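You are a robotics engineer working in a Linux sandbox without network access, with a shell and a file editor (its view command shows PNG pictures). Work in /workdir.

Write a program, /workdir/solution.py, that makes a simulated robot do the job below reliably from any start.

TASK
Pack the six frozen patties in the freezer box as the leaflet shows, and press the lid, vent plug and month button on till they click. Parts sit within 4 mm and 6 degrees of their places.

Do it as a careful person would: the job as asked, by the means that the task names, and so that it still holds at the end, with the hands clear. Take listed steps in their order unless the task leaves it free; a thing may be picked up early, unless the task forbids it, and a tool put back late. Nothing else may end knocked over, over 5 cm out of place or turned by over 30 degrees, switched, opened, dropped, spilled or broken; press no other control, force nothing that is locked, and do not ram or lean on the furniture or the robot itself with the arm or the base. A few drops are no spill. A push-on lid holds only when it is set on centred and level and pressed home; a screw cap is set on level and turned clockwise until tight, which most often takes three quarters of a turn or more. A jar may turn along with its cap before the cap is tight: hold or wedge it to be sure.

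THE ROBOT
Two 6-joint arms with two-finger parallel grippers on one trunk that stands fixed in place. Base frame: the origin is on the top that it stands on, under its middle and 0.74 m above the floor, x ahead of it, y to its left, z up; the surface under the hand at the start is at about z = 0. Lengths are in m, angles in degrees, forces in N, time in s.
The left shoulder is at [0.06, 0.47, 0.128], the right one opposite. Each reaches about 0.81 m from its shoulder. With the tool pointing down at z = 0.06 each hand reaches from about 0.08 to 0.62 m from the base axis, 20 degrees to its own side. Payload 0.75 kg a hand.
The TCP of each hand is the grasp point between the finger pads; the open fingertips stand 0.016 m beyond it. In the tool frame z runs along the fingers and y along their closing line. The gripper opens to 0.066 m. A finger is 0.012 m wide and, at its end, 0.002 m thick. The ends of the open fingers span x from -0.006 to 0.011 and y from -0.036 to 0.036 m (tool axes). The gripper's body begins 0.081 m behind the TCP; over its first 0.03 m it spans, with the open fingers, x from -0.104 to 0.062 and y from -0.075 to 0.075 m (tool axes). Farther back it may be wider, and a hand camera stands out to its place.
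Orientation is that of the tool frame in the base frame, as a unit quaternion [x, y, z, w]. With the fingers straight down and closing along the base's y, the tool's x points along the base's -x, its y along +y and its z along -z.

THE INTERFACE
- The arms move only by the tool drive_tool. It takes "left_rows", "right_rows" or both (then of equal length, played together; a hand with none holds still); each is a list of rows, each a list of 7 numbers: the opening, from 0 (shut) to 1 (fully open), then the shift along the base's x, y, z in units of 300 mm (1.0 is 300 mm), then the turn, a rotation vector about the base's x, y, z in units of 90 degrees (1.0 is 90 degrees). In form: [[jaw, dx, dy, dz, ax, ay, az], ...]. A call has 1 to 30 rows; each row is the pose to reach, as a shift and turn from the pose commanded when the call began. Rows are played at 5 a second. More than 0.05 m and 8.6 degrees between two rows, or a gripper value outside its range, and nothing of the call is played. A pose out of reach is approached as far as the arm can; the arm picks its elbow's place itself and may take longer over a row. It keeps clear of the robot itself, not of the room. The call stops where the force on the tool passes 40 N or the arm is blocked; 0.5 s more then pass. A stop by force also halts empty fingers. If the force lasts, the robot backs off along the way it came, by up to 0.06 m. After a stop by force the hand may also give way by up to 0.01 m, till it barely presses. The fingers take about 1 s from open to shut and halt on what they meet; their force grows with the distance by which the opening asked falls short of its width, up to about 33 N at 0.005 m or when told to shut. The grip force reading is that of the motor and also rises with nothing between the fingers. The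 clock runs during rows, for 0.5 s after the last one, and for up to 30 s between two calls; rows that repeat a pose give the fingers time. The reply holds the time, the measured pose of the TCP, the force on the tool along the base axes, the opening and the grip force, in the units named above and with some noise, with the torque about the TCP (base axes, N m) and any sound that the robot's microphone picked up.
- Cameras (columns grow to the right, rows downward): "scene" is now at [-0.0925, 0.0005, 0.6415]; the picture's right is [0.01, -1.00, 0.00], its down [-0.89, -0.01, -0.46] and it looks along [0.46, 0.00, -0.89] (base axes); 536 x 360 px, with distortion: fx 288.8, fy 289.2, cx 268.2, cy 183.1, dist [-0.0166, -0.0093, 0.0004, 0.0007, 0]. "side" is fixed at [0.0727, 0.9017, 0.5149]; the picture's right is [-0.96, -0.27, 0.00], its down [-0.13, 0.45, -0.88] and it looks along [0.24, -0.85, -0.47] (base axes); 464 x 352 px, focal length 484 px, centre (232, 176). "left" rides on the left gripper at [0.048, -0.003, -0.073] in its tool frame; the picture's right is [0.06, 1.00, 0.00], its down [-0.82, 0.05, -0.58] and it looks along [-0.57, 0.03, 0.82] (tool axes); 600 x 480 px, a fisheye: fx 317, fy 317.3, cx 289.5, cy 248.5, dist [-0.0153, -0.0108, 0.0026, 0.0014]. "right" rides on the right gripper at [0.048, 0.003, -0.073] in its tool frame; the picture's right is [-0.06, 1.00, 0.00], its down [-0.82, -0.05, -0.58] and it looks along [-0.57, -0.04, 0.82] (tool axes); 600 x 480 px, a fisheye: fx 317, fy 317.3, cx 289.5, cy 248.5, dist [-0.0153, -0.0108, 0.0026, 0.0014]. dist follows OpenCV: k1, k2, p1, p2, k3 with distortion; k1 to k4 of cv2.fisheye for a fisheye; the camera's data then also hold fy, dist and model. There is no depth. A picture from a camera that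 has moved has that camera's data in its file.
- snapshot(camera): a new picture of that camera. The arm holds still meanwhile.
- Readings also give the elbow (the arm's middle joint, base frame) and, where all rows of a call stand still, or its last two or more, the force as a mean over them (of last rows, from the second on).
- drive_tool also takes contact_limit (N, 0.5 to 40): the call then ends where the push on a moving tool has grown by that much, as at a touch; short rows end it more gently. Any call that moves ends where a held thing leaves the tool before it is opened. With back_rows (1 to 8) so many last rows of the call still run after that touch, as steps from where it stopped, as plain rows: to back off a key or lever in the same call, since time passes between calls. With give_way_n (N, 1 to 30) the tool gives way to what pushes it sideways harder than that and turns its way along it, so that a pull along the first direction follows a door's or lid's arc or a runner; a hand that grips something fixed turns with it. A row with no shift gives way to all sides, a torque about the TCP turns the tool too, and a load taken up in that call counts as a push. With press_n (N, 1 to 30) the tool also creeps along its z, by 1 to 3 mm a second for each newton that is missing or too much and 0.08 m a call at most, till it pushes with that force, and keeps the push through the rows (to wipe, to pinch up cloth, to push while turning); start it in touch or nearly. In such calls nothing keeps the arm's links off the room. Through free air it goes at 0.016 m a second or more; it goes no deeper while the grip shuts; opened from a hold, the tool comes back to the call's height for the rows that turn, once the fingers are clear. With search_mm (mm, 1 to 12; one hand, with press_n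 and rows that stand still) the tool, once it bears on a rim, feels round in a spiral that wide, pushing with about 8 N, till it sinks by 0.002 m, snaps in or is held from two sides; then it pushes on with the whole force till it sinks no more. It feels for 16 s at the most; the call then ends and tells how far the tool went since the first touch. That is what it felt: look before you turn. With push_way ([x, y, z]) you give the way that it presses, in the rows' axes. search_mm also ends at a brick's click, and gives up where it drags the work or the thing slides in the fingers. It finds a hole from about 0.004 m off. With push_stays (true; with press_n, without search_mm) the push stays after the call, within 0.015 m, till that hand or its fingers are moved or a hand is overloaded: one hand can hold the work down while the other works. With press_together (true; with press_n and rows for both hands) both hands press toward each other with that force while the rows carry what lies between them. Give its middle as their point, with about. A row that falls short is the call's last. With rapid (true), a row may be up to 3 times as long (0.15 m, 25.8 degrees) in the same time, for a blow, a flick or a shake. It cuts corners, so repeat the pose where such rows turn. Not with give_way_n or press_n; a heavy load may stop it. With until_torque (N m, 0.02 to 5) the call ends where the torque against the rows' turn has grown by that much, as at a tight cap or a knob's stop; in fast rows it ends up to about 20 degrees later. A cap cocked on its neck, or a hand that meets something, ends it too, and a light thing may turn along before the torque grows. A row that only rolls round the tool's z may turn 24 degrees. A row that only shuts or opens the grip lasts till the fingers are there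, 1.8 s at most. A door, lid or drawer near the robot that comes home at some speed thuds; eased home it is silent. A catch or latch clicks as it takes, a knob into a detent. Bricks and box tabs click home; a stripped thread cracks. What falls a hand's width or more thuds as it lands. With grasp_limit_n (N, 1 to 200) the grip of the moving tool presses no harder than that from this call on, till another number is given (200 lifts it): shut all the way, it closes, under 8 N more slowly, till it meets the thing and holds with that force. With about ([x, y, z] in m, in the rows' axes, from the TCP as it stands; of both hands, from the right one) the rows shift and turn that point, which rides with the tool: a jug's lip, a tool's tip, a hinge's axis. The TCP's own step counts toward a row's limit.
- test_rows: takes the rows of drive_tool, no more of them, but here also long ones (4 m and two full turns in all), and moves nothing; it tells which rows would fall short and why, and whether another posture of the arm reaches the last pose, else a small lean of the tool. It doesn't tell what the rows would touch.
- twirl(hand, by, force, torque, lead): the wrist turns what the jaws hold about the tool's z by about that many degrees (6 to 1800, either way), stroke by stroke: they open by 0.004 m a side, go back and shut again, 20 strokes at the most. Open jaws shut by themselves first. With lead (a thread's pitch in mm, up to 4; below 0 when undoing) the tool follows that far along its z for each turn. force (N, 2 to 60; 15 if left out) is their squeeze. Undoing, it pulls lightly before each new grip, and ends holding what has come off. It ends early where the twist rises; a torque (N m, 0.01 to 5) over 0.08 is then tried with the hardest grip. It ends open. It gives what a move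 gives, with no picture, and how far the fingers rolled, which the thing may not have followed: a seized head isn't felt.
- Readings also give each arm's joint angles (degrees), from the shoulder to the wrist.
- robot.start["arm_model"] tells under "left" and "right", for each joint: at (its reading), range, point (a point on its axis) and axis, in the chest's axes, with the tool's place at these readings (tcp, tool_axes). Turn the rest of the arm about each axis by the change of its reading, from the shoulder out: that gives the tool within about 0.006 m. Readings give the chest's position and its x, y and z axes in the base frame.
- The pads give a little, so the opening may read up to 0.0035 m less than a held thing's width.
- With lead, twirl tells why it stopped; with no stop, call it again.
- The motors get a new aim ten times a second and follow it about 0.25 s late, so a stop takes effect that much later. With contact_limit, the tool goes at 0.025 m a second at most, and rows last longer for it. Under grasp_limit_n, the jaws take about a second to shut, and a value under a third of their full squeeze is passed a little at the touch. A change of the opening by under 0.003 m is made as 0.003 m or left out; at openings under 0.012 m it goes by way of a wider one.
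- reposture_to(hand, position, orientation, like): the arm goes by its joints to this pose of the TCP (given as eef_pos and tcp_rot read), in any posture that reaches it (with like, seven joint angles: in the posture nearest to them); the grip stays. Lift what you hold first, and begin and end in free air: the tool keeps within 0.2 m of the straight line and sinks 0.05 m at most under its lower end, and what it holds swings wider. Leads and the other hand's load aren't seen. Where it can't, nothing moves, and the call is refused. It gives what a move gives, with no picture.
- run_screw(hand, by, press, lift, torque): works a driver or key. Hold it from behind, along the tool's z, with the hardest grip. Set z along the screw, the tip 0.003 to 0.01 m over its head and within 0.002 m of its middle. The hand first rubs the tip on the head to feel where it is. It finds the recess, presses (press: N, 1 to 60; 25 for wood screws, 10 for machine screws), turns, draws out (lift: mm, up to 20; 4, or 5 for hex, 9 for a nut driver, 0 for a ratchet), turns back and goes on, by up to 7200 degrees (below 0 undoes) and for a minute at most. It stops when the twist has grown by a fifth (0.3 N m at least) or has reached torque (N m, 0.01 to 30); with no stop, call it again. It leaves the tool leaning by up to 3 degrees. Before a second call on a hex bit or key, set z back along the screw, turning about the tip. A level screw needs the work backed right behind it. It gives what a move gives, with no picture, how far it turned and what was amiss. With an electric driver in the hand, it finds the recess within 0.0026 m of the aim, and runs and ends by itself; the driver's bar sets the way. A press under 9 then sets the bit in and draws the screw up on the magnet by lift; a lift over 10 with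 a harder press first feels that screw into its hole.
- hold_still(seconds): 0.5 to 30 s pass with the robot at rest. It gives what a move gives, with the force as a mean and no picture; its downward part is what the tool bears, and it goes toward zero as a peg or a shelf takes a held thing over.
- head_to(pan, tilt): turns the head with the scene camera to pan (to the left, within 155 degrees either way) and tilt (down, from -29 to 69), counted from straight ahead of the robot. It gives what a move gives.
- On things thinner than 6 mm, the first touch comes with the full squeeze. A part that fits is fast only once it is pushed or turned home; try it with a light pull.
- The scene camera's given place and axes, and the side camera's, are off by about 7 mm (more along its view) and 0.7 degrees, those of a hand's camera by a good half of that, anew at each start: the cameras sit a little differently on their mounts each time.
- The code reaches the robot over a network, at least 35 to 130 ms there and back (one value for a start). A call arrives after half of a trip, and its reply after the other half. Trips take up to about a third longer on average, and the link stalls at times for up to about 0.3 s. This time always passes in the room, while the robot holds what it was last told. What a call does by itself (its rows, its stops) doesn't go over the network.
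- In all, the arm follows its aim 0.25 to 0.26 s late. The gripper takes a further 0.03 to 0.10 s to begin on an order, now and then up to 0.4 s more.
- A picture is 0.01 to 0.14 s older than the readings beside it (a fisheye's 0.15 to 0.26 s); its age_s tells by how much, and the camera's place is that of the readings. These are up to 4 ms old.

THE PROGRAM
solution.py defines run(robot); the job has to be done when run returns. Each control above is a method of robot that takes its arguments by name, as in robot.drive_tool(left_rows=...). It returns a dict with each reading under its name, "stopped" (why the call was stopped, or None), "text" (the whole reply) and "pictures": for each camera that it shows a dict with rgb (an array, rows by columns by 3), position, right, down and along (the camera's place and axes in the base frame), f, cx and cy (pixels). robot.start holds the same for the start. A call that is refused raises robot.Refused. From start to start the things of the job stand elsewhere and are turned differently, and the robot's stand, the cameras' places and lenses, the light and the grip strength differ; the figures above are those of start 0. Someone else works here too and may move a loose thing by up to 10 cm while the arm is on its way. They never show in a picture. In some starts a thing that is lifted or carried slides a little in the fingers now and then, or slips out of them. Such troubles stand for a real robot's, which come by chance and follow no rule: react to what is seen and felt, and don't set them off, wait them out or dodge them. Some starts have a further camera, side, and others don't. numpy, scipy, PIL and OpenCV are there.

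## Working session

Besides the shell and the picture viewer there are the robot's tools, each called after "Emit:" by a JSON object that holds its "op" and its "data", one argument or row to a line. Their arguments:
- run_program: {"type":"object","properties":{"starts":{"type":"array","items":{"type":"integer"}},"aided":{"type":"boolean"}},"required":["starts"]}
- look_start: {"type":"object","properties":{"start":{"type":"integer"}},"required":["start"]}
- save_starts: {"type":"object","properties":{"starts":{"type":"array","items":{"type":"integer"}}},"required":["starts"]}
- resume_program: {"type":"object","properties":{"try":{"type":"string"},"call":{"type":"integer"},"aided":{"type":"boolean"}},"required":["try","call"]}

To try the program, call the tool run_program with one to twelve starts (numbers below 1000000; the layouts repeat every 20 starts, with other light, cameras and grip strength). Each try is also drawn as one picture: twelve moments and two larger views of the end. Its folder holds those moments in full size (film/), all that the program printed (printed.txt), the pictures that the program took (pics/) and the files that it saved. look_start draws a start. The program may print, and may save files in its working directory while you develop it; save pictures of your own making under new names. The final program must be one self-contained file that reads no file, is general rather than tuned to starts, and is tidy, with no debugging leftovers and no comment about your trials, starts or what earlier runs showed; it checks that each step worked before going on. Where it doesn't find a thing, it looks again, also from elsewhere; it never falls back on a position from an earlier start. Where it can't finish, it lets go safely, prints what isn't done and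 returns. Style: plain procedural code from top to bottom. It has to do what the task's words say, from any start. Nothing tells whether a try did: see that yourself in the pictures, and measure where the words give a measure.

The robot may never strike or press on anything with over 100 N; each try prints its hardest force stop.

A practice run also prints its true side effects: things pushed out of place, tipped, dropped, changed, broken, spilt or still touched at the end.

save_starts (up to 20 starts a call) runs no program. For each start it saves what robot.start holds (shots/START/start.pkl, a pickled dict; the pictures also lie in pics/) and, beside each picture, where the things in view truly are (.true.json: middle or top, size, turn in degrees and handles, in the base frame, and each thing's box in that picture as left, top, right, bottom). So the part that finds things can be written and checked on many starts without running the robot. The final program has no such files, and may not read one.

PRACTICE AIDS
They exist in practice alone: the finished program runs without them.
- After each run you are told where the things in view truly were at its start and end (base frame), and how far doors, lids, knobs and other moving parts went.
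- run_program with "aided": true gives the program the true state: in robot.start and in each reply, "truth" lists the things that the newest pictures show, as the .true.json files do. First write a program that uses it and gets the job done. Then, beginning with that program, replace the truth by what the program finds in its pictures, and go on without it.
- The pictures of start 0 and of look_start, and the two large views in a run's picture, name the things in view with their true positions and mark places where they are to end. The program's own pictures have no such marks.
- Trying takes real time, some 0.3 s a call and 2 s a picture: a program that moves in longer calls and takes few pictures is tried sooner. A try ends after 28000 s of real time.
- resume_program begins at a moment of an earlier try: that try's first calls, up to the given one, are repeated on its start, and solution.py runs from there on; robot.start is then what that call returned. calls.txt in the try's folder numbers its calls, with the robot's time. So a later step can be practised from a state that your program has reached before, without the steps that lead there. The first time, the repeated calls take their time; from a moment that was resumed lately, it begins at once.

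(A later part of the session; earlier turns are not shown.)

```bash
cd /workdir && sed -n 180,205p src/f_job.py; ls runs/011_start0; cat runs/011_start0/printed.txt | cut -c1-200
```

```text
    if lower(rig, arm, pose, 0.009) > 0.004:
        raise Trouble("something is in the fingers' way at the %s" % thing["kind"])
    set_jaw(rig, arm, 0.0)
    if abs(arm["opening"] - GRIP_WIDTH[thing["kind"]]) > 0.0015 + 0.03 * GRIP_WIDTH[thing["kind"]]:
        raise Trouble("the fingers missed the %s" % thing["kind"])
    arm["held"], arm["linked"], arm["taken at"] = thing, None, tool_pose(arm)
    arm["grip"] = inv(shifted(pose, (tool_pose(arm) - pose)[:3, 3] * abs(UP))) @ thing["pose"]


def release(rig, arm, gap_each_side=0.006):
    thing = arm["held"]
    thing["pose"] = levelled(tool_pose(arm) @ arm["grip"])
    arm["held"] = arm["linked"] = None
    set_jaw(rig, arm, min(arm["opening"] + 2 * gap_each_side, FULL_OPENING))
    rise(rig, arm, max(0.105, tool_pose(arm)[2, 3] + 0.03), 0.02)


def clutter(rig, arm, pic, thing, pose):
    """How much stands where the open fingers would come down: the box, or edges in the picture, such as a tray's rim."""
    half = GRIPS[thing["kind"]][2] / 2
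    flanks = mapped(pose, [[x, side * y, -0.035] for x in (-0.028, 0.028) for y in (half, half + 0.025) for side in (1, -1)])
    cost = max(0.01 - outside("lid", rig["box"]["pose"], flanks).min(), 0) * 10 * (thing["rests at"] < 0.02)
    if pic is not None:
        tips = mapped(pose, [[x, side * y, 0.018] for x in np.linspace(-0.008, 0.014, 12)
                             for y in np.linspace(half - 0.002, half + 0.009, 6) for side in (1, -1)])
        tips = mapped(inv(tool_pose(arm) @ arm["mount"]), tips)
calls.txt
film
film.png
log.pkl
pics
printed.txt
solution.py
  fingers 1.00
  fingers 1.00
===== survey [21.2, 6] 
  [2] scene
  [3] box 1.00 n241 at [311.3  -2.2  73. ] 10.1 moved [-13.5   6.2  -0.   -2.2] true [0.317, -0.007] z0.0 y12.0 t0
   > survey leaflet [0.537 0.006] lid[ 458 -343] rack[328 357] rack[463 357] rack[ 323 -353] patty[ 268 -215] patty[268 225] patty[468 222] patty[ 368 -215] patty[368 222] patty[ 465 -213] plug[138 24
===== bring_box [39.1, 12] 
  [4] box 0.98 n137 at [311.   -6.7  73. ] 10.4 moved [-0.2 -4.5  0.   0.3] true [0.317, -0.007] z0.0 y12.0 t0
  [5] box 1.00 n128 at [311.6  -7.2  73. ] 10.5 moved [ 0.5 -0.5  0.   0.1] true [0.317, -0.007] z0.0 y12.0 t0
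   > lower z 0.0710 miss [-1.3 -0.6 -1.  -0.1  0.3  0.1] F [-4.7 -6.5  0.7] 0.001
   > grasp right yaw 10 wrist -47 room 0.141 opening 0.0026 
   > lower z 0.0707 miss [ 0.3  0.3 -0.5  0.1 -0.1  0. ] F [-3.3 -8.3  3.5] 0.0005
   > release opening 0.0145 
  [6] box 1.00 n210 at [217.4  -0.2  72.8] -0.0 moved [-2.3  0.1 -0.2  0. ] true [0.224, 0.001] z0.0 y2.0 t0
   > bring_box ease 0.048 
===== pack [98.8, 41] ('rack', [0.328, 0.357])
  [7] box 0.96 n208 at [221.7  -2.9  73. ] -0.0 moved [ 4.3 -2.7  0.2 -0. ] true [0.224, 0.001] z0.0 y2.0 t0
  [8] rack 0.84 n237 at [343.2 357.6   3.2] -91.8 moved [15.7  0.1  1.2 -1.8] true [0.345, 0.358] z0.004 y-90.0 t0
  [9] rack 0.75 n170 at [342.1 358.2   3.2] -91.2 moved [-1.2  0.6 -0.   0.7] true [0.345, 0.358] z0.004 y-90.0 t0
   > lower z 0.0262 miss [-0.1  0.3 -0.2 -0.  -0.   0.2] F [1.1 0.2 4.4] 0.0002
   > grasp left yaw -1 wrist 21 room 0.131 opening 0.0073 
  [10] held rack 0.57 n122 at [-7.8 -0.2 22.3] change [ 0.2 -0.2  0.1  0.   0.7  0. ]
  [11] held rack 0.66 n122 at [-7.9  0.1 21.8] change [-0.1  0.2 -0.5  0.2 -0.7 -0.1]
  [11] box 1.00 n50 at [220.2  -0.7  73. ] 0.6 moved [-1.5  2.3  0.   0.6] true [0.224, 0.001] z0.0 y2.0 t0
  [12] held rack 0.65 n121 at [-7.9  0.2 21.9] change [ 0.   0.1  0.1  0.1  0.1 -0. ]
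  [12] box 1.00 n64 at [220.1  -0.7  73.1] 0.6 moved [-0.1 -0.1  0.   0. ] true [0.224, 0.001] z0.0 y2.0 t0
  [13] held rack 0.63 n121 at [-7.9  0.2 21.9] change [-0.  0. -0.  0.  0. -0.]
   > lower z 0.0889 miss [ 0.5 -0.2 -0.1  0.2  0.   0.1] F [0.9 0.  3.4] 0.0001
   > lower z 0.0250 miss [-0.4  0.3 -1.7  0.2 -0.1 -0.1] F [ 0.6 -1.6  9.9] 0.0017
   > release opening 0.0191 
  [14] rack 0.79 n239 at [220.4  -0.3   4.5] -179.1 moved [-0.1  0.9  0.4  0.2] true [0.225, 0.001] z0.004 y-178.0 t0
off rack [0.3 0.5 0.4]
===== pack [198.5, 93] ('patty', [0.268, 0.225])
  [15] patty 1.00 n60 at [278.3 218.2   2.3] -0.0 moved [10.8 -6.8  0.3 -0. ] true [0.282, 0.219] z0.004 y-90.0 t0
  [16] patty 0.97 n60 at [277.9 218.2   3.6] 0.0 moved [-0.4 -0.   1.2  0. ] true [0.282, 0.219] z0.004 y-90.0 t0
   > lower z 0.0276 miss [ 0.7 -0.5 -0.9  0.2  0.1 -0.4] F [0.1 0.1 3.6] 0.0009
   > grasp left yaw -60 wrist -11 room 0.175 opening 0.0521 
  [17] held patty 0.83 n48 at [ 1.9 -0.1 23.5] change [-0.9 -0.1 -0.8  0.   0.1 -0. ]
  [18] held patty 0.85 n48 at [ 1.8 -0.  23.5] change [-0.1  0.1  0.  -0.  -0.   0. ]
  [18] rack 0.87 n126 at [222.1   0.1   4.2] -179.1 moved [ 1.6  0.3 -0.3 -0. ] true [0.225, 0.001] z0.004 y-178.0 t0
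  [19] held patty 0.90 n48 at [ 1.8 -0.  23.5] change [ 0. -0.  0. -0. -0. -0.]
  [19] rack 0.85 n147 at [221.9   0.5   4.3] -179.0 moved [-0.2  0.4  0.1  0.1] true [0.225, 0.001] z0.004 y-178.0 t0
  [20] held patty 0.88 n48 at [ 1.8 -0.  23.5] change [ 0.  -0.  -0.   0.  -0.1 -0. ]
   > lower z 0.0905 miss [ 0.7 -0.2  0.9  0.2 -0.   0.3] F [-1.3 -0.1  2.5] -0.0009
   > lower z 0.0405 miss [ 1.3 -0.  -0.8  0.2 -0.3 -0.2] F [ 0.4 -2.2  1.8] 0.0008
   > release opening 0.0554 
  [21] patty 0.97 n60 at [177.7   2.9   7.2] 61.1 moved [ 0.7  3.3 -1.   0. ] true [0.18, 0.002] z0.008 y-28.0 t0
  [21] rack 0.84 n247 at [221.6   1.3   4.3] -179.3 moved [-0.3  0.8  0.  -0.2] true [0.225, 0.001] z0.004 y-178.0 t0
off patty [-0.4  2.2 -1.1]
===== pack [275.3, 140] ('patty', [0.368, 0.222])
  [22] patty 1.00 n60 at [378.1 217.5   2.2] 0.0 moved [10.6 -5.   0.2  0. ] true [0.382, 0.219] z0.004 y40.0 t0
  [23] patty 0.92 n60 at [377.7 218.    3.4] 0.0 moved [-0.4  0.4  1.2  0. ] true [0.382, 0.219] z0.004 y40.0 t0
   > lower z 0.0274 miss [-0.7  1.5 -0.7 -0.1  0.  -0.1] F [ 0.6 -0.3  3.4] 0.0007
   > grasp left yaw -50 wrist -12 room 0.065 opening 0.0528 
  [24] held patty 0.76 n50 at [ 4.6  0.1 22.3] change [ 1.8  0.1 -1.  -0.  -0.2  0. ]
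  [25] held patty 0.84 n50 at [ 4.6  0.1 22.2] change [ 0.   0.  -0.1  0.  -0.1  0. ]
  [25] rack 0.74 n97 at [221.4   3.1   3.8] -179.2 moved [-0.1  1.8 -0.5  0.1] true [0.225, 0.001] z0.004 y-178.0 t0
  [26] held patty 0.76 n50 at [ 4.6  0.  22.3] change [-0.1 -0.   0.1  0.  -0.2 -0. ]
  [26] rack 0.75 n97 at [221.4   3.    3.8] -179.2 moved [ 0.  -0.1 -0.   0. ] true [0.225, 0.001] z0.004 y-178.0 t0
  [27] held patty 0.86 n50 at [ 4.6  0.1 22.2] change [ 0.1  0.  -0.1  0.  -0.1  0. ]
   > lower z 0.0892 miss [-0.7  0.1 -1.5 -0.   0.3 -0. ] F [1.2 0.2 3.5] 0.0015
   > lower z 0.0405 miss [-1.  -0.1 -1.3  0.2 -0.1 -0.4] F [-0.4 -2.1  3.2] 0.0013
   > release opening 0.0568 
  [28] patty 0.93 n60 at [266.1   4.1   7.3] 51.2 moved [ 0.2  0.5 -0.5 -0. ] true [0.269, 0.003] z0.008 y91.0 t0
  [28] rack 0.75 n162 at [221.5   3.6   3.9] -179.0 moved [0.  0.6 0.1 0.2] true [0.225, 0.002] z0.004 y-178.0 t0
off patty [ 1.1 -0.3 -0.6]
===== pack [352.6, 187] ('rack', [0.463, 0.357])
  [29] box 0.97 n208 at [219.4   1.   72.9] 0.8 moved [-2.  -2.6  0.  -0.3] true [0.224, 0.002] z0.0 y2.0 t0
  [30] rack 0.82 n231 at [477.9 357.7   3.1] -91.1 moved [15.4  0.2  1.1 -1.1] true [0.482, 0.358] z0.004 y-90.0 t0
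  [31] rack 0.75 n166 at [478.2 357.6   3.5] -91.1 moved [ 0.3 -0.1  0.4 -0. ] true [0.482, 0.358] z0.004 y-90.0 t0
   > lower z 0.0265 miss [-1.3 -0.1 -1.9  0.1  0.2 -0. ] F [0.7 0.7 3.4] 0.0019
   > grasp left yaw -1 wrist 14 room 0.063 opening 0.0073 
  [32] held rack 0.59 n122 at [-7.5 -0.1 23.2] change [ 0.5 -0.1 -0.1 -0.2  0.3 -0.1]
  [33] held rack 0.66 n121 at [-7.7 -0.  23. ] change [-0.1  0.1 -0.2  0.2 -0.4 -0. ]
  [33] box 1.00 n57 at [220.    1.   72.9] 0.9 moved [0.6 0.  0.  0.1] true [0.224, 0.002] z0.0 y2.0 t0
  [34] held rack 0.63 n121 at [-7.7  0.1 23. ] change [-0.   0.1  0.   0.1  0.  -0. ]
  [34] box 1.00 n61 at [219.9   0.9  73. ] 0.9 moved [-0.  -0.1  0.1 -0. ] true [0.224, 0.002] z0.0 y2.0 t0
  [35] held rack 0.63 n121 at [-7.6  0.1 23.1] change [0.1 0.  0.  0.  0.  0. ]
   > lower z 0.0901 miss [ 0.4  1.1  0.5  0.2 -0.1 -0.1] F [ 1.2 -3.   2.5] -0.0005
   > lower z 0.0480 miss [-0.7  0.2 -2.   0.2  0.  -0.2] F [-0.3 -2.4  5.3] 0.002
   > release opening 0.0191 
  [36] rack 0.80 n232 at [220.7   0.4  26.3] -179.0 moved [ 0.  -0.3  0.3 -0.1] true [0.225, 0.002] z0.026 y-178.0 t0
off rack [ 0.8 -0.5  0.3]
===== pack [433.6, 232] ('patty', [0.468, 0.222])
  [37] patty 0.98 n60 at [476.6 216.7   2.7] -0.0 moved [ 9.1 -5.8  0.7 -0. ] true [0.482, 0.219] z0.004 y-20.0 t0
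  [38] patty 0.93 n60 at [477.2 216.8   4.1] -0.0 moved [ 0.6  0.1  1.4 -0. ] true [0.482, 0.219] z0.004 y-20.0 t0
   > lower z 0.0281 miss [ 0.2 -0.6  0.4 -0.   0.2 -0.2] F [-0.2  0.2  3.7] -0.0004
   > grasp left yaw -100 wrist -68 room 0.017 opening 0.0518 
  [39] held patty 0.62 n48 at [ 2.7 -0.1 21.2] change [-0.1 -0.1 -0.6 -0.  -0.3 -0. ]
  [40] held patty 0.88 n48 at [ 2.7 -0.  21.1] change [-0.1  0.  -0.1 -0.  -0.2  0. ]
  [40] rack 0.87 n142 at [221.8   1.6  26.2] -178.9 moved [ 1.1  1.3 -0.2  0.1] true [0.225, 0.002] z0.026 y-178.0 t0
  [41] held patty 0.92 n48 at [ 2.7  0.1 21.1] change [ 0.   0.1 -0.  -0.  -0.1  0. ]
  [41] rack 0.80 n164 at [221.7   1.7  26.2] -178.9 moved [-0.1  0.1  0.   0.1] true [0.225, 0.002] z0.026 y-178.0 t0
  [42] held patty 0.85 n48 at [ 2.7  0.1 21.1] change [ 0.   0.   0.1  0.  -0.2  0. ]
   > lower z 0.0881 miss [ 0.1  0.5 -1.9  0.2  0.1  0.1] F [-1.6  6.2  0.2] 0.0019
   > lower z 0.0503 miss [-0.  -0.3 -1.9 -0.2 -0.1  0. ] F [-2.5 10.2  8.9] 0.0019
   > release opening 0.0551 
  [43] patty 1.00 n60 at [178.4  -0.7  30.2] 101.1 moved [ 0.2 -1.9  0.  -0. ] true [0.182, -0.002] z0.03 y80.0 t0
  [43] rack 0.85 n240 at [221.8  -0.3  26.2] -178.7 moved [ 0.1 -2.   0.   0.2] true [0.225, 0.0] z0.026 y-178.0 t0
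off patty [0.  0.6 0. ]
===== pack [512.8, 279] ('patty', [0.268, -0.215])
  [44] patty 0.97 n60 at [ 275.9 -219.7    2.2] -0.0 moved [ 8.4 -4.7  0.2 -0. ] true [0.282, -0.219] z0.004 y110.0 t0
  [45] patty 0.97 n60 at [ 276.  -220.1    3.9] -0.0 moved [ 0.1 -0.4  1.7 -0. ] true [0.282, -0.219] z0.004 y110.0 t0
   > lower z 0.0279 miss [-0.5 -0.3 -0.  -0.2 -0.   0.2] F [0.6 0.5 3.8] 0.0
   > grasp right yaw 80 wrist 30 room 0.188 opening 0.0521 
  [46] held patty 0.69 n48 at [ 2.6 -0.1 21.4] change [-0.2 -0.1 -0.9  0.  -0.  -0. ]
  [47] held patty 0.88 n48 at [ 2.8 -0.1 21.1] change [ 0.2 -0.1 -0.4  0.   0.  -0. ]
  [47] rack 0.83 n102 at [218.6  -0.1  26.1] -179.3 moved [-3.3  0.2 -0.1 -0.6] true [0.225, 0.0] z0.026 y-178.0 t0
  [48] held patty 0.90 n48 at [ 2.8 -0.1 21. ] change [-0.  0. -0.  0.  0.  0.]
  [48] rack 0.82 n99 at [218.6  -0.1  26.2] -179.3 moved [-0.  -0.   0.1  0. ] true [0.225, 0.0] z0.026 y-178.0 t0
  [49] held patty 0.92 n48 at [ 2.8 -0.1 21. ] change [ 0. -0. -0.  0.  0. -0.]
   > lower z 0.0880 miss [-0.2  0.5  0.3 -0.1  0.1 -0.2] F [2.1 2.4 3.9] -0.0003
   > lower z 0.0502 miss [-0.7 -0.7 -2.2 -0.5  0.3 -0. ] F [ 4.4 10.  12.4] 0.0022
   > release opening 0.0564 
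  [50] patty 0.87 n60 at [261.8  -0.   29.5] -79.2 moved [-1.1 -1.3 -0.7  0. ] true [0.268, 0.001] z0.03 y31.0 t0
  [50] rack 0.82 n154 at [218.   -1.2  26. ] -179.6 moved [-0.6 -1.  -0.2 -0.3] true [0.225, -0.001] z0.026 y-178.0 t0
off patty [ 0.4  0.8 -0.5]
===== pack [595.2, 325] ('rack', [0.323, -0.353])
  [51] box 1.00 n214 at [218.7  -1.   72.9] 0.4 moved [ 0.7  0.2 -0.1 -0.1] true [0.224, 0.0] z0.0 y2.0 t0
  [52] rack 0.82 n223 at [ 333.7 -360.     2.8] -91.8 moved [11.2 -7.5  0.8 -1.8] true [0.341, -0.358] z0.004 y-90.0 t0
  [53] rack 0.80 n166 at [ 334.3 -360.     3.4] -91.6 moved [ 0.5 -0.   0.6  0.1] true [0.341, -0.358] z0.004 y-90.0 t0
   > lower z 0.0264 miss [ 0.2 -0.1 -0.3 -0.1  0.1 -0.1] F [0.8 1.4 6.8] 0.0003
TROUBLE the fingers missed the rack
===== survey [632.2, 341] 
  [54] scene
  [55] box 0.98 n210 at [219.7  -0.7  72.8] 0.9 moved [-7.5 -1.4 -0.2 -1.9] true [0.224, 0.0] z0.0 y2.0 t0
   > survey leaflet [ 0.542 -0.001] lid[ 463 -353] rack[ 328 -363] patty[ 373 -223] patty[ 473 -220] plug[143 230] button[  28 -278] 
===== pack [647.5, 347] ('rack', [0.328, -0.363])
  [56] box 1.00 n210 at [218.4  -1.2  73. ] 0.4 moved [-1.3 -0.5  0.1 -0.5] true [0.224, 0.0] z0.0 y2.0 t0
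  [57] rack 0.82 n226 at [ 334.3 -363.7    3. ] -91.6 moved [ 6.8 -1.2  1.  -1.6] true [0.342, -0.362] z0.004 y-90.0 t0
  [58] rack 0.81 n167 at [ 334.5 -363.6    3.4] -91.7 moved [ 0.2  0.1  0.4 -0. ] true [0.342, -0.362] z0.004 y-90.0 t0
   > lower z 0.0264 miss [-0.3 -0.9  0.  -0.1  0.1  0.3] F [1.7 1.3 8.3] -0.0
TROUBLE the fingers missed the rack
===== survey [706.8, 372] 
  [59] scene
  [60] box 0.98 n210 at [219.7  -0.8  72.8] 0.9 moved [-8.1 -1.5 -0.2 -2. ] true [0.224, 0.0] z0.0 y2.0 t0
   > survey leaflet [ 0.542 -0.002] lid[ 463 -353] rack[ 328 -365] patty[ 373 -223] patty[ 473 -220] plug[143 230] button[  25 -278] 
===== pack [722.0, 378] ('rack', [0.328, -0.365])
  [61] box 1.00 n210 at [218.1  -1.2  72.9] 0.4 moved [-1.5 -0.4  0.1 -0.4] true [0.224, 0.0] z0.0 y2.0 t0
  [62] rack 0.82 n225 at [ 335.  -365.     2.9] -91.7 moved [ 7.5  0.   0.9 -1.7] true [0.342, -0.363] z0.004 y-90.0 t0
  [63] rack 0.81 n167 at [ 335.3 -364.7    3.4] -91.7 moved [0.2 0.3 0.5 0.1] true [0.342, -0.363] z0.004 y-90.0 t0
   > lower z 0.0264 miss [ 0.5  0.4 -0.2 -0.  -0.  -0. ] F [ 0.4 -1.   7. ] 0.0002
TROUBLE the fingers missed the rack
===== survey [773.0, 398] 
  [64] scene
  [65] box 0.97 n212 at [219.6  -0.9  72.8] 0.8 moved [-8.1 -1.8 -0.2 -2.1] true [0.224, 0.0] z0.0 y2.0 t0
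   > survey leaflet [ 0.542 -0.002] lid[ 463 -353] rack[ 328 -365] patty[ 373 -223] patty[ 470 -220] plug[143 230] button[  25 -280] 
===== pack [788.5, 404] ('rack', [0.328, -0.365])
  [66] box 1.00 n211 at [218.4  -1.4  73. ] 0.5 moved [-1.3 -0.5  0.2 -0.3] true [0.224, 0.0] z0.0 y2.0 t0
  [67] rack 0.79 n225 at [ 335.8 -366.5    2.9] -91.7 moved [ 8.3 -1.5  0.9 -1.7] true [0.343, -0.364] z0.004 y-90.0 t0
  [68] rack 0.80 n167 at [ 335.9 -366.4    3.3] -91.7 moved [0.1 0.1 0.4 0. ] true [0.343, -0.364] z0.004 y-90.0 t0
   > lower z 0.0263 miss [ 0.8 -1.1 -0.4 -0.1  0.   0.1] F [ 1.4 -0.5  3.9] 0.0004
   > grasp right yaw -2 wrist -23 room 0.141 opening 0.0073 
  [69] held rack 0.77 n124 at [-9.2  0.1 22. ] change [-1.2  0.1 -0.3 -0.   0.   0. ]
  [70] held rack 0.65 n122 at [-9.6  0.2 22.1] change [-0.4  0.1  0.1  0.4  0.1  0.2]
  [70] box 1.00 n101 at [218.3  -1.3  73. ] 0.5 moved [-0.1  0.  -0.  -0. ] true [0.224, 0.0] z0.0 y2.0 t0
  [71] held rack 0.65 n123 at [-9.6  0.3 22.1] change [-0.   0.1  0.   0.1 -0.1  0.1]
  [71] box 1.00 n97 at [218.2  -1.4  73. ] 0.5 moved [-0.1 -0.   0.  -0. ] true [0.224, 0.0] z0.0 y2.0 t0
  [72] held rack 0.64 n123 at [-9.6  0.3 22.1] change [-0.   0.  -0.   0.1  0.   0. ]
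   > lower z 0.0891 miss [-0.   0.4  0.3  0.4 -0.2  0.2] F [ 0.2 -0.8  1.4] -0.0003
   > lower z 0.0691 miss [ 0.2 -0.1 -1.9 -0.3  0.1 -0.1] F [0.3 0.9 3.4] 0.0019
   > release opening 0.0191 
  [73] rack 0.80 n218 at [218.4  -1.3  48. ] 0.8 moved [ 0.4 -0.1  0.   0.2] true [0.224, 0.0] z0.048 y2.0 t0
off rack [0.2 0.1 0. ]
===== pack [871.7, 446] ('patty', [0.373, -0.223])
  [74] patty 1.00 n60 at [ 376.  -221.4    2.2] 0.0 moved [3.5 1.1 0.2 0. ] true [0.382, -0.22] z0.004 y50.0 t0
  [75] patty 1.00 n60 at [ 375.8 -221.6    3.6] -0.0 moved [-0.2 -0.2  1.5 -0. ] true [0.382, -0.22] z0.004 y50.0 t0
   > lower z 0.0276 miss [-0.8  1.3  0.3 -0.1  0.3  0.1] F [0.8 1.  4.1] -0.0003
   > grasp right yaw 80 wrist 42 room 0.106 opening 0.0521 
  [76] held patty 0.73 n48 at [ 2.6 -0.  21. ] change [-0.2 -0.  -1.6 -0.  -0.1 -0. ]
  [77] held patty 0.94 n48 at [ 2.7 -0.  20.7] change [ 0.1  0.  -0.3 -0.   0.   0. ]
  [77] rack 0.76 n105 at [217.3  -0.2  47.9] 0.7 moved [-1.1  1.1 -0.1 -0.1] true [0.224, 0.0] z0.048 y2.0 t0
  [78] held patty 0.94 n48 at [ 2.7 -0.  20.6] change [ 0.  -0.  -0.1  0.  -0.  -0. ]
  [78] rack 0.74 n103 at [217.2  -0.1  48.1] 0.6 moved [-0.1  0.1  0.2 -0. ] true [0.224, 0.0] z0.048 y2.0 t0
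  [79] held patty 0.94 n48 at [ 2.8 -0.  20.6] change [ 0.1 -0.  -0.1  0.  -0.  -0. ]
   > lower z 0.0876 miss [ 0.  -0.1 -1.  -0.1 -0.   0.1] F [1.3 1.2 2.7] 0.001
   > lower z 0.0717 miss [-0.5 -1.1 -2.6 -0.6  0.4  0.4] F [2.8 4.  9.3] 0.0026
   > release opening 0.0551 
  [80] patty 0.88 n60 at [260.9  -1.8  52.3] -79.8 moved [-0.4 -3.5  0.2 -0. ] true [0.267, 0.0] z0.052 y-28.0 t0
  [80] rack 0.76 n156 at [217.   -0.9  48.2] 0.3 moved [-0.3 -0.8  0.1 -0.3] true [0.224, 0.0] z0.048 y2.0 t0
off patty [ 0.5 -1.2  0.1]
===== pack [943.5, 489] ('patty', [0.47, -0.22])
  [81] patty 1.00 n60 at [ 476.5 -220.9    1.8] 0.0 moved [ 6.5 -0.9 -0.2  0. ] true [0.482, -0.22] z0.004 y-180.0 t0
  [82] patty 0.92 n60 at [ 476.4 -222.2    4.7] 0.0 moved [-0.1 -1.2  2.8  0. ] true [0.482, -0.22] z0.004 y-180.0 t0
   > lower z 0.0287 miss [ 0.6 -0.7  0.  -0.4 -0.   0.1] F [-0.2 -0.6  3.2] -0.0
   > grasp right yaw 100 wrist 69 room 0.024 opening 0.0518 
  [83] held patty 0.72 n50 at [ 4.4 -0.3 21.8] change [ 1.6 -0.3 -0.6  0.  -0.1 -0. ]
  [84] held patty 0.92 n50 at [ 4.4 -0.3 21.6] change [-0.  -0.  -0.2 -0.  -0.2 -0. ]
  [84] rack 0.81 n133 at [217.2  -2.9  47.9] 0.3 moved [ 0.3 -2.  -0.3  0. ] true [0.224, 0.0] z0.048 y2.0 t0
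  [85] held patty 0.88 n50 at [ 4.4 -0.3 21.7] change [ 0.   0.   0.1 -0.  -0.1  0. ]
  [85] rack 0.76 n144 at [217.2  -2.9  48. ] 0.3 moved [-0.1  0.   0.  -0. ] true [0.224, 0.0] z0.048 y2.0 t0
  [86] held patty 0.86 n50 at [ 4.4 -0.2 21.7] change [-0.1  0.1  0.  -0.  -0.1  0. ]
   > lower z 0.0887 miss [-0.5  1.  -0.8 -0.   0.1  0.2] F [1.2 1.5 2.5] 0.0008
   > lower z 0.0726 miss [-0.3 -0.5 -2.2 -0.1  0.   0.2] F [-2.1 -8.4  1.9] 0.0022
   > release opening 0.0548 
  [87] patty 0.88 n60 at [173.7  -2.3  51.6] -99.9 moved [-0.3  0.2 -0.4 -0. ] true [0.18, -0.001] z0.052 y80.0 t0
  [87] rack 0.87 n209 at [217.3  -2.9  47.8] 0.3 moved [ 0.1 -0.  -0.2  0. ] true [0.224, 0.0] z0.048 y2.0 t0
off patty [-0.1  0.8 -0.2]
===== pack [1027.8, 539] ('lid', [0.463, -0.353])
  [88] box 0.91 n211 at [218.4  -1.4  72.8] 0.4 moved [ 1.1  1.5 -0.   0.1] true [0.224, 0.0] z0.0 y2.0 t0
  [89] lid 0.99 n181 at [ 473.3 -354.5   15.8] -91.4 moved [10.8 -2.   1.8 -1.4] true [0.48, -0.352] z0.004 y-90.0 t0
  [90] lid 1.00 n125 at [ 473.3 -354.4   16. ] -91.4 moved [0.1 0.2 0.2 0. ] true [0.48, -0.352] z0.004 y-90.0 t0
   > lower z 0.0360 miss [ 1.   0.2 -0.   0.   0.1  0.1] F [0.3 1.  2.9] 0.0
   > grasp right yaw -2 wrist -18 room 0.069 opening 0.0155 
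  [91] held lid 1.00 n90 at [-9.3 -0.2 18.8] change [-1.3 -0.2 -0.3 -0.2 -0.3 -0.2]
  [92] held lid 1.00 n87 at [-9.4 -0.1 18.9] change [-0.1  0.   0.   0.1  0.   0.1]
  [92] box 0.67 n92 at [218.6  -1.5  72.9] 0.4 moved [ 0.2 -0.1  0.1 -0.1] true [0.224, 0.0] z0.0 y2.0 t0
  [93] held lid 1.00 n87 at [-9.4 -0.1 18.8] change [ 0.  0. -0.  0.  0.  0.]
  [93] box 0.66 n85 at [218.7  -1.6  72.9] 0.4 moved [ 0.1 -0.1  0.   0. ] true [0.224, 0.0] z0.0 y2.0 t0
  [94] held lid 1.00 n87 at [-9.4 -0.1 18.9] change [ 0.  0.  0.  0.  0. -0.]
   > lower z 0.0979 miss [ 0.3  0.4 -1.5 -0.1 -0.  -0.1] F [0.4 0.3 2.8] 0.0015
   > lower z 0.0968 miss [ 0.4  0.3 -1.7 -0.  -0.  -0.1] F [-0.3 -0.4  2.3] 0.0017
SOUND [1097.9, 579] heard: snap
   > press 9 6 11 11 9 14 15 15 8 True
   > release opening 0.0274 
  [95] lid 1.00 n164 at [218.9  -1.7  77.5] 0.5 moved [ 0.5  0.3  0.6 -0.1] true [0.224, 0.001] z0.065 y2.0 t0
off lid [ 0.2 -0.   0.6]
===== pack [1108.0, 586] ('plug', [0.143, 0.23])
  [96] plug 1.00 n71 at [148.5 233.9  -0.6] 0.0 moved [ 6.   3.9 -2.6  0. ] true [0.152, 0.235] z0.0 y-84.0 t0
  [97] plug 0.89 n72 at [148.4 233.8  -0.8] -0.0 moved [-0.  -0.1 -0.1 -0. ] true [0.152, 0.235] z0.0 y-84.0 t0
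   > lower z 0.0197 miss [-0.4 -0.  -0.7  0.  -0.   0.1] F [ 0.6 -1.1  4.7] 0.0007
   > grasp left yaw -70 wrist -1 room 0.123 opening 0.0234 
  [98] held plug 0.76 n54 at [ 2.4 -0.2 18.7] change [-0.4 -0.2 -1.1 -0.   0.1 -0. ]
  [99] held plug 0.45 n55 at [ 1.  -0.2 20.1] change [-1.4 -0.   1.4  0.   0.2 -0. ]
  [99] lid 1.00 n124 at [220.5  -2.2  77.4] 0.9 moved [ 1.6 -0.6 -0.1  0.4] true [0.224, 0.001] z0.065 y2.0 t0
  [100] held plug 0.51 n55 at [ 0.3 -0.2 21.2] change [-0.7  0.   1.1  0.  -0.   0. ]
  [100] lid 1.00 n111 at [220.5  -2.2  77.5] 0.9 moved [-0.   0.1  0.1  0. ] true [0.224, 0.001] z0.065 y2.0 t0
  [101] held plug 0.60 n55 at [ 0.1 -0.1 21.5] change [-0.3  0.   0.4  0.  -0.1 -0. ]
   > lower z 0.1025 miss [-0.3  0.6  0.4  0.3 -0.1  0.2] F [ 1.4 -7.6  6.7] -0.0004
   > lower z 0.1001 miss [-0.   0.7 -1.9  0.2  0.3  0.1] F [ 2.7 -6.6  6.8] 0.0019
   > release opening 0.0353 
  [102] plug 0.69 n72 at [166.5  -3.7  79. ] -19.2 moved [ 0.2  0.   1.5 -0. ] true [0.17, 0.0] z0.082 y-103.0 t0
  [102] lid 1.00 n153 at [220.4  -2.   77.2] 0.8 moved [-0.2  0.2 -0.3 -0.1] true [0.224, 0.001] z0.065 y2.0 t0
off plug [ 0.5 -1.   1.8]
   > lower z 0.1095 miss [ 0.8  0.8 -3.6  0.6 -0.  -0.2] F [ 1.2 -6.8 16.5] 0.0036
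SOUND [1202.3, 642] heard: snap
   > press 14 16 16 16 17 23 23 21 5 True
  [103] plug 0.71 n72 at [166.   -4.2  74.4] -19.2 moved [-0.5 -0.4 -2.9 -0. ] true [0.17, -0.001] z0.077 y-103.0 t0
  [103] lid 1.00 n154 at [220.7  -1.8  77.3] 0.7 moved [ 0.3  0.2  0.1 -0. ] true [0.224, 0.001] z0.065 y2.0 t0
off plug [-0.2 -1.6 -3. ]
===== pack [1209.2, 647] ('button', [0.025, -0.28])
  [104] button 0.97 n72 at [  30.  -277.9   -1.4] -0.0 moved [ 5.   2.1 -3.4 -0. ] true [0.037, -0.278] z0.0 y132.0 t0
  [105] button 0.83 n71 at [  30.3 -278.1   -1.2] 0.0 moved [ 0.3 -0.2  0.2  0. ] true [0.037, -0.278] z0.0 y132.0 t0
   > lower z 0.0193 miss [ 0.4  0.1 -0.  -0.2 -0.1  0. ] F [-0.9  1.2  4.6] 0.0
   > grasp right yaw 100 wrist 1 room 0.079 opening 0.0347 
  [106] held button 0.57 n58 at [ 3.2 -0.  17.8] change [ 0.4 -0.  -1.7  0.   0.1 -0. ]
  [107] held button 0.49 n57 at [ 3.1 -0.2 18.1] change [-0.1 -0.1  0.2 -0.   0.2 -0. ]
  [107] lid 1.00 n115 at [218.9   0.3  77.4] 0.4 moved [-1.8  2.1  0.  -0.3] true [0.224, 0.001] z0.065 y2.0 t0
  [108] held button 0.52 n56 at [ 1.9 -0.1 19.5] change [-1.2  0.1  1.5 -0.   0.3  0. ]
  [108] lid 1.00 n108 at [218.8   0.   77.5] 0.4 moved [-0.  -0.2  0.1  0. ] true [0.224, 0.001] z0.065 y2.0 t0
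  [109] held button 0.57 n56 at [ 1.7 -0.1 19.9] change [-0.2 -0.   0.4  0.   0.1 -0. ]
   > lower z 0.1009 miss [ 0.2 -0.2  2.5 -0.   0.1  0.1] F [-0.2 -2.   1. ] -0.0025
   > lower z 0.0984 miss [ 0.4  1.1 -0.6  0.3 -0.2 -0.1] F [-3.7 -9.  -1.6] 0.0006
   > release opening 0.0469 
  [110] button 0.73 n71 at [272.6   1.1  75.2] -9.5 moved [-0.2  1.9 -2.3  0. ] true [0.278, 0.001] z0.079 y123.0 t0
  [110] lid 1.00 n140 at [218.8  -1.2  77.3] -0.1 moved [-0.1 -1.3 -0.2 -0.6] true [0.224, 0.0] z0.065 y1.0 t0
off button [-0.6  2.4 -2. ]
   > lower z 0.1057 miss [-0.3  0.4 -4.5 -0.2  0.1  0. ] F [ 2.7  4.9 13.2] 0.0045
SOUND [1326.9, 714] heard: snap
   > press 14 11 9 13 12 15 17 19 20 10 True
  [111] button 0.65 n71 at [273.    2.2  73.6] -9.5 moved [ 0.4  1.1 -3.7 -0. ] true [0.278, 0.002] z0.077 y123.0 t0
  [111] lid 1.00 n137 at [219.2  -0.7  77.3] 0.1 moved [0.4 0.5 0.  0.2] true [0.224, 0.0] z0.065 y1.0 t0
off button [-0.6  2.8 -3.7]
END [1342.1, 721]
```

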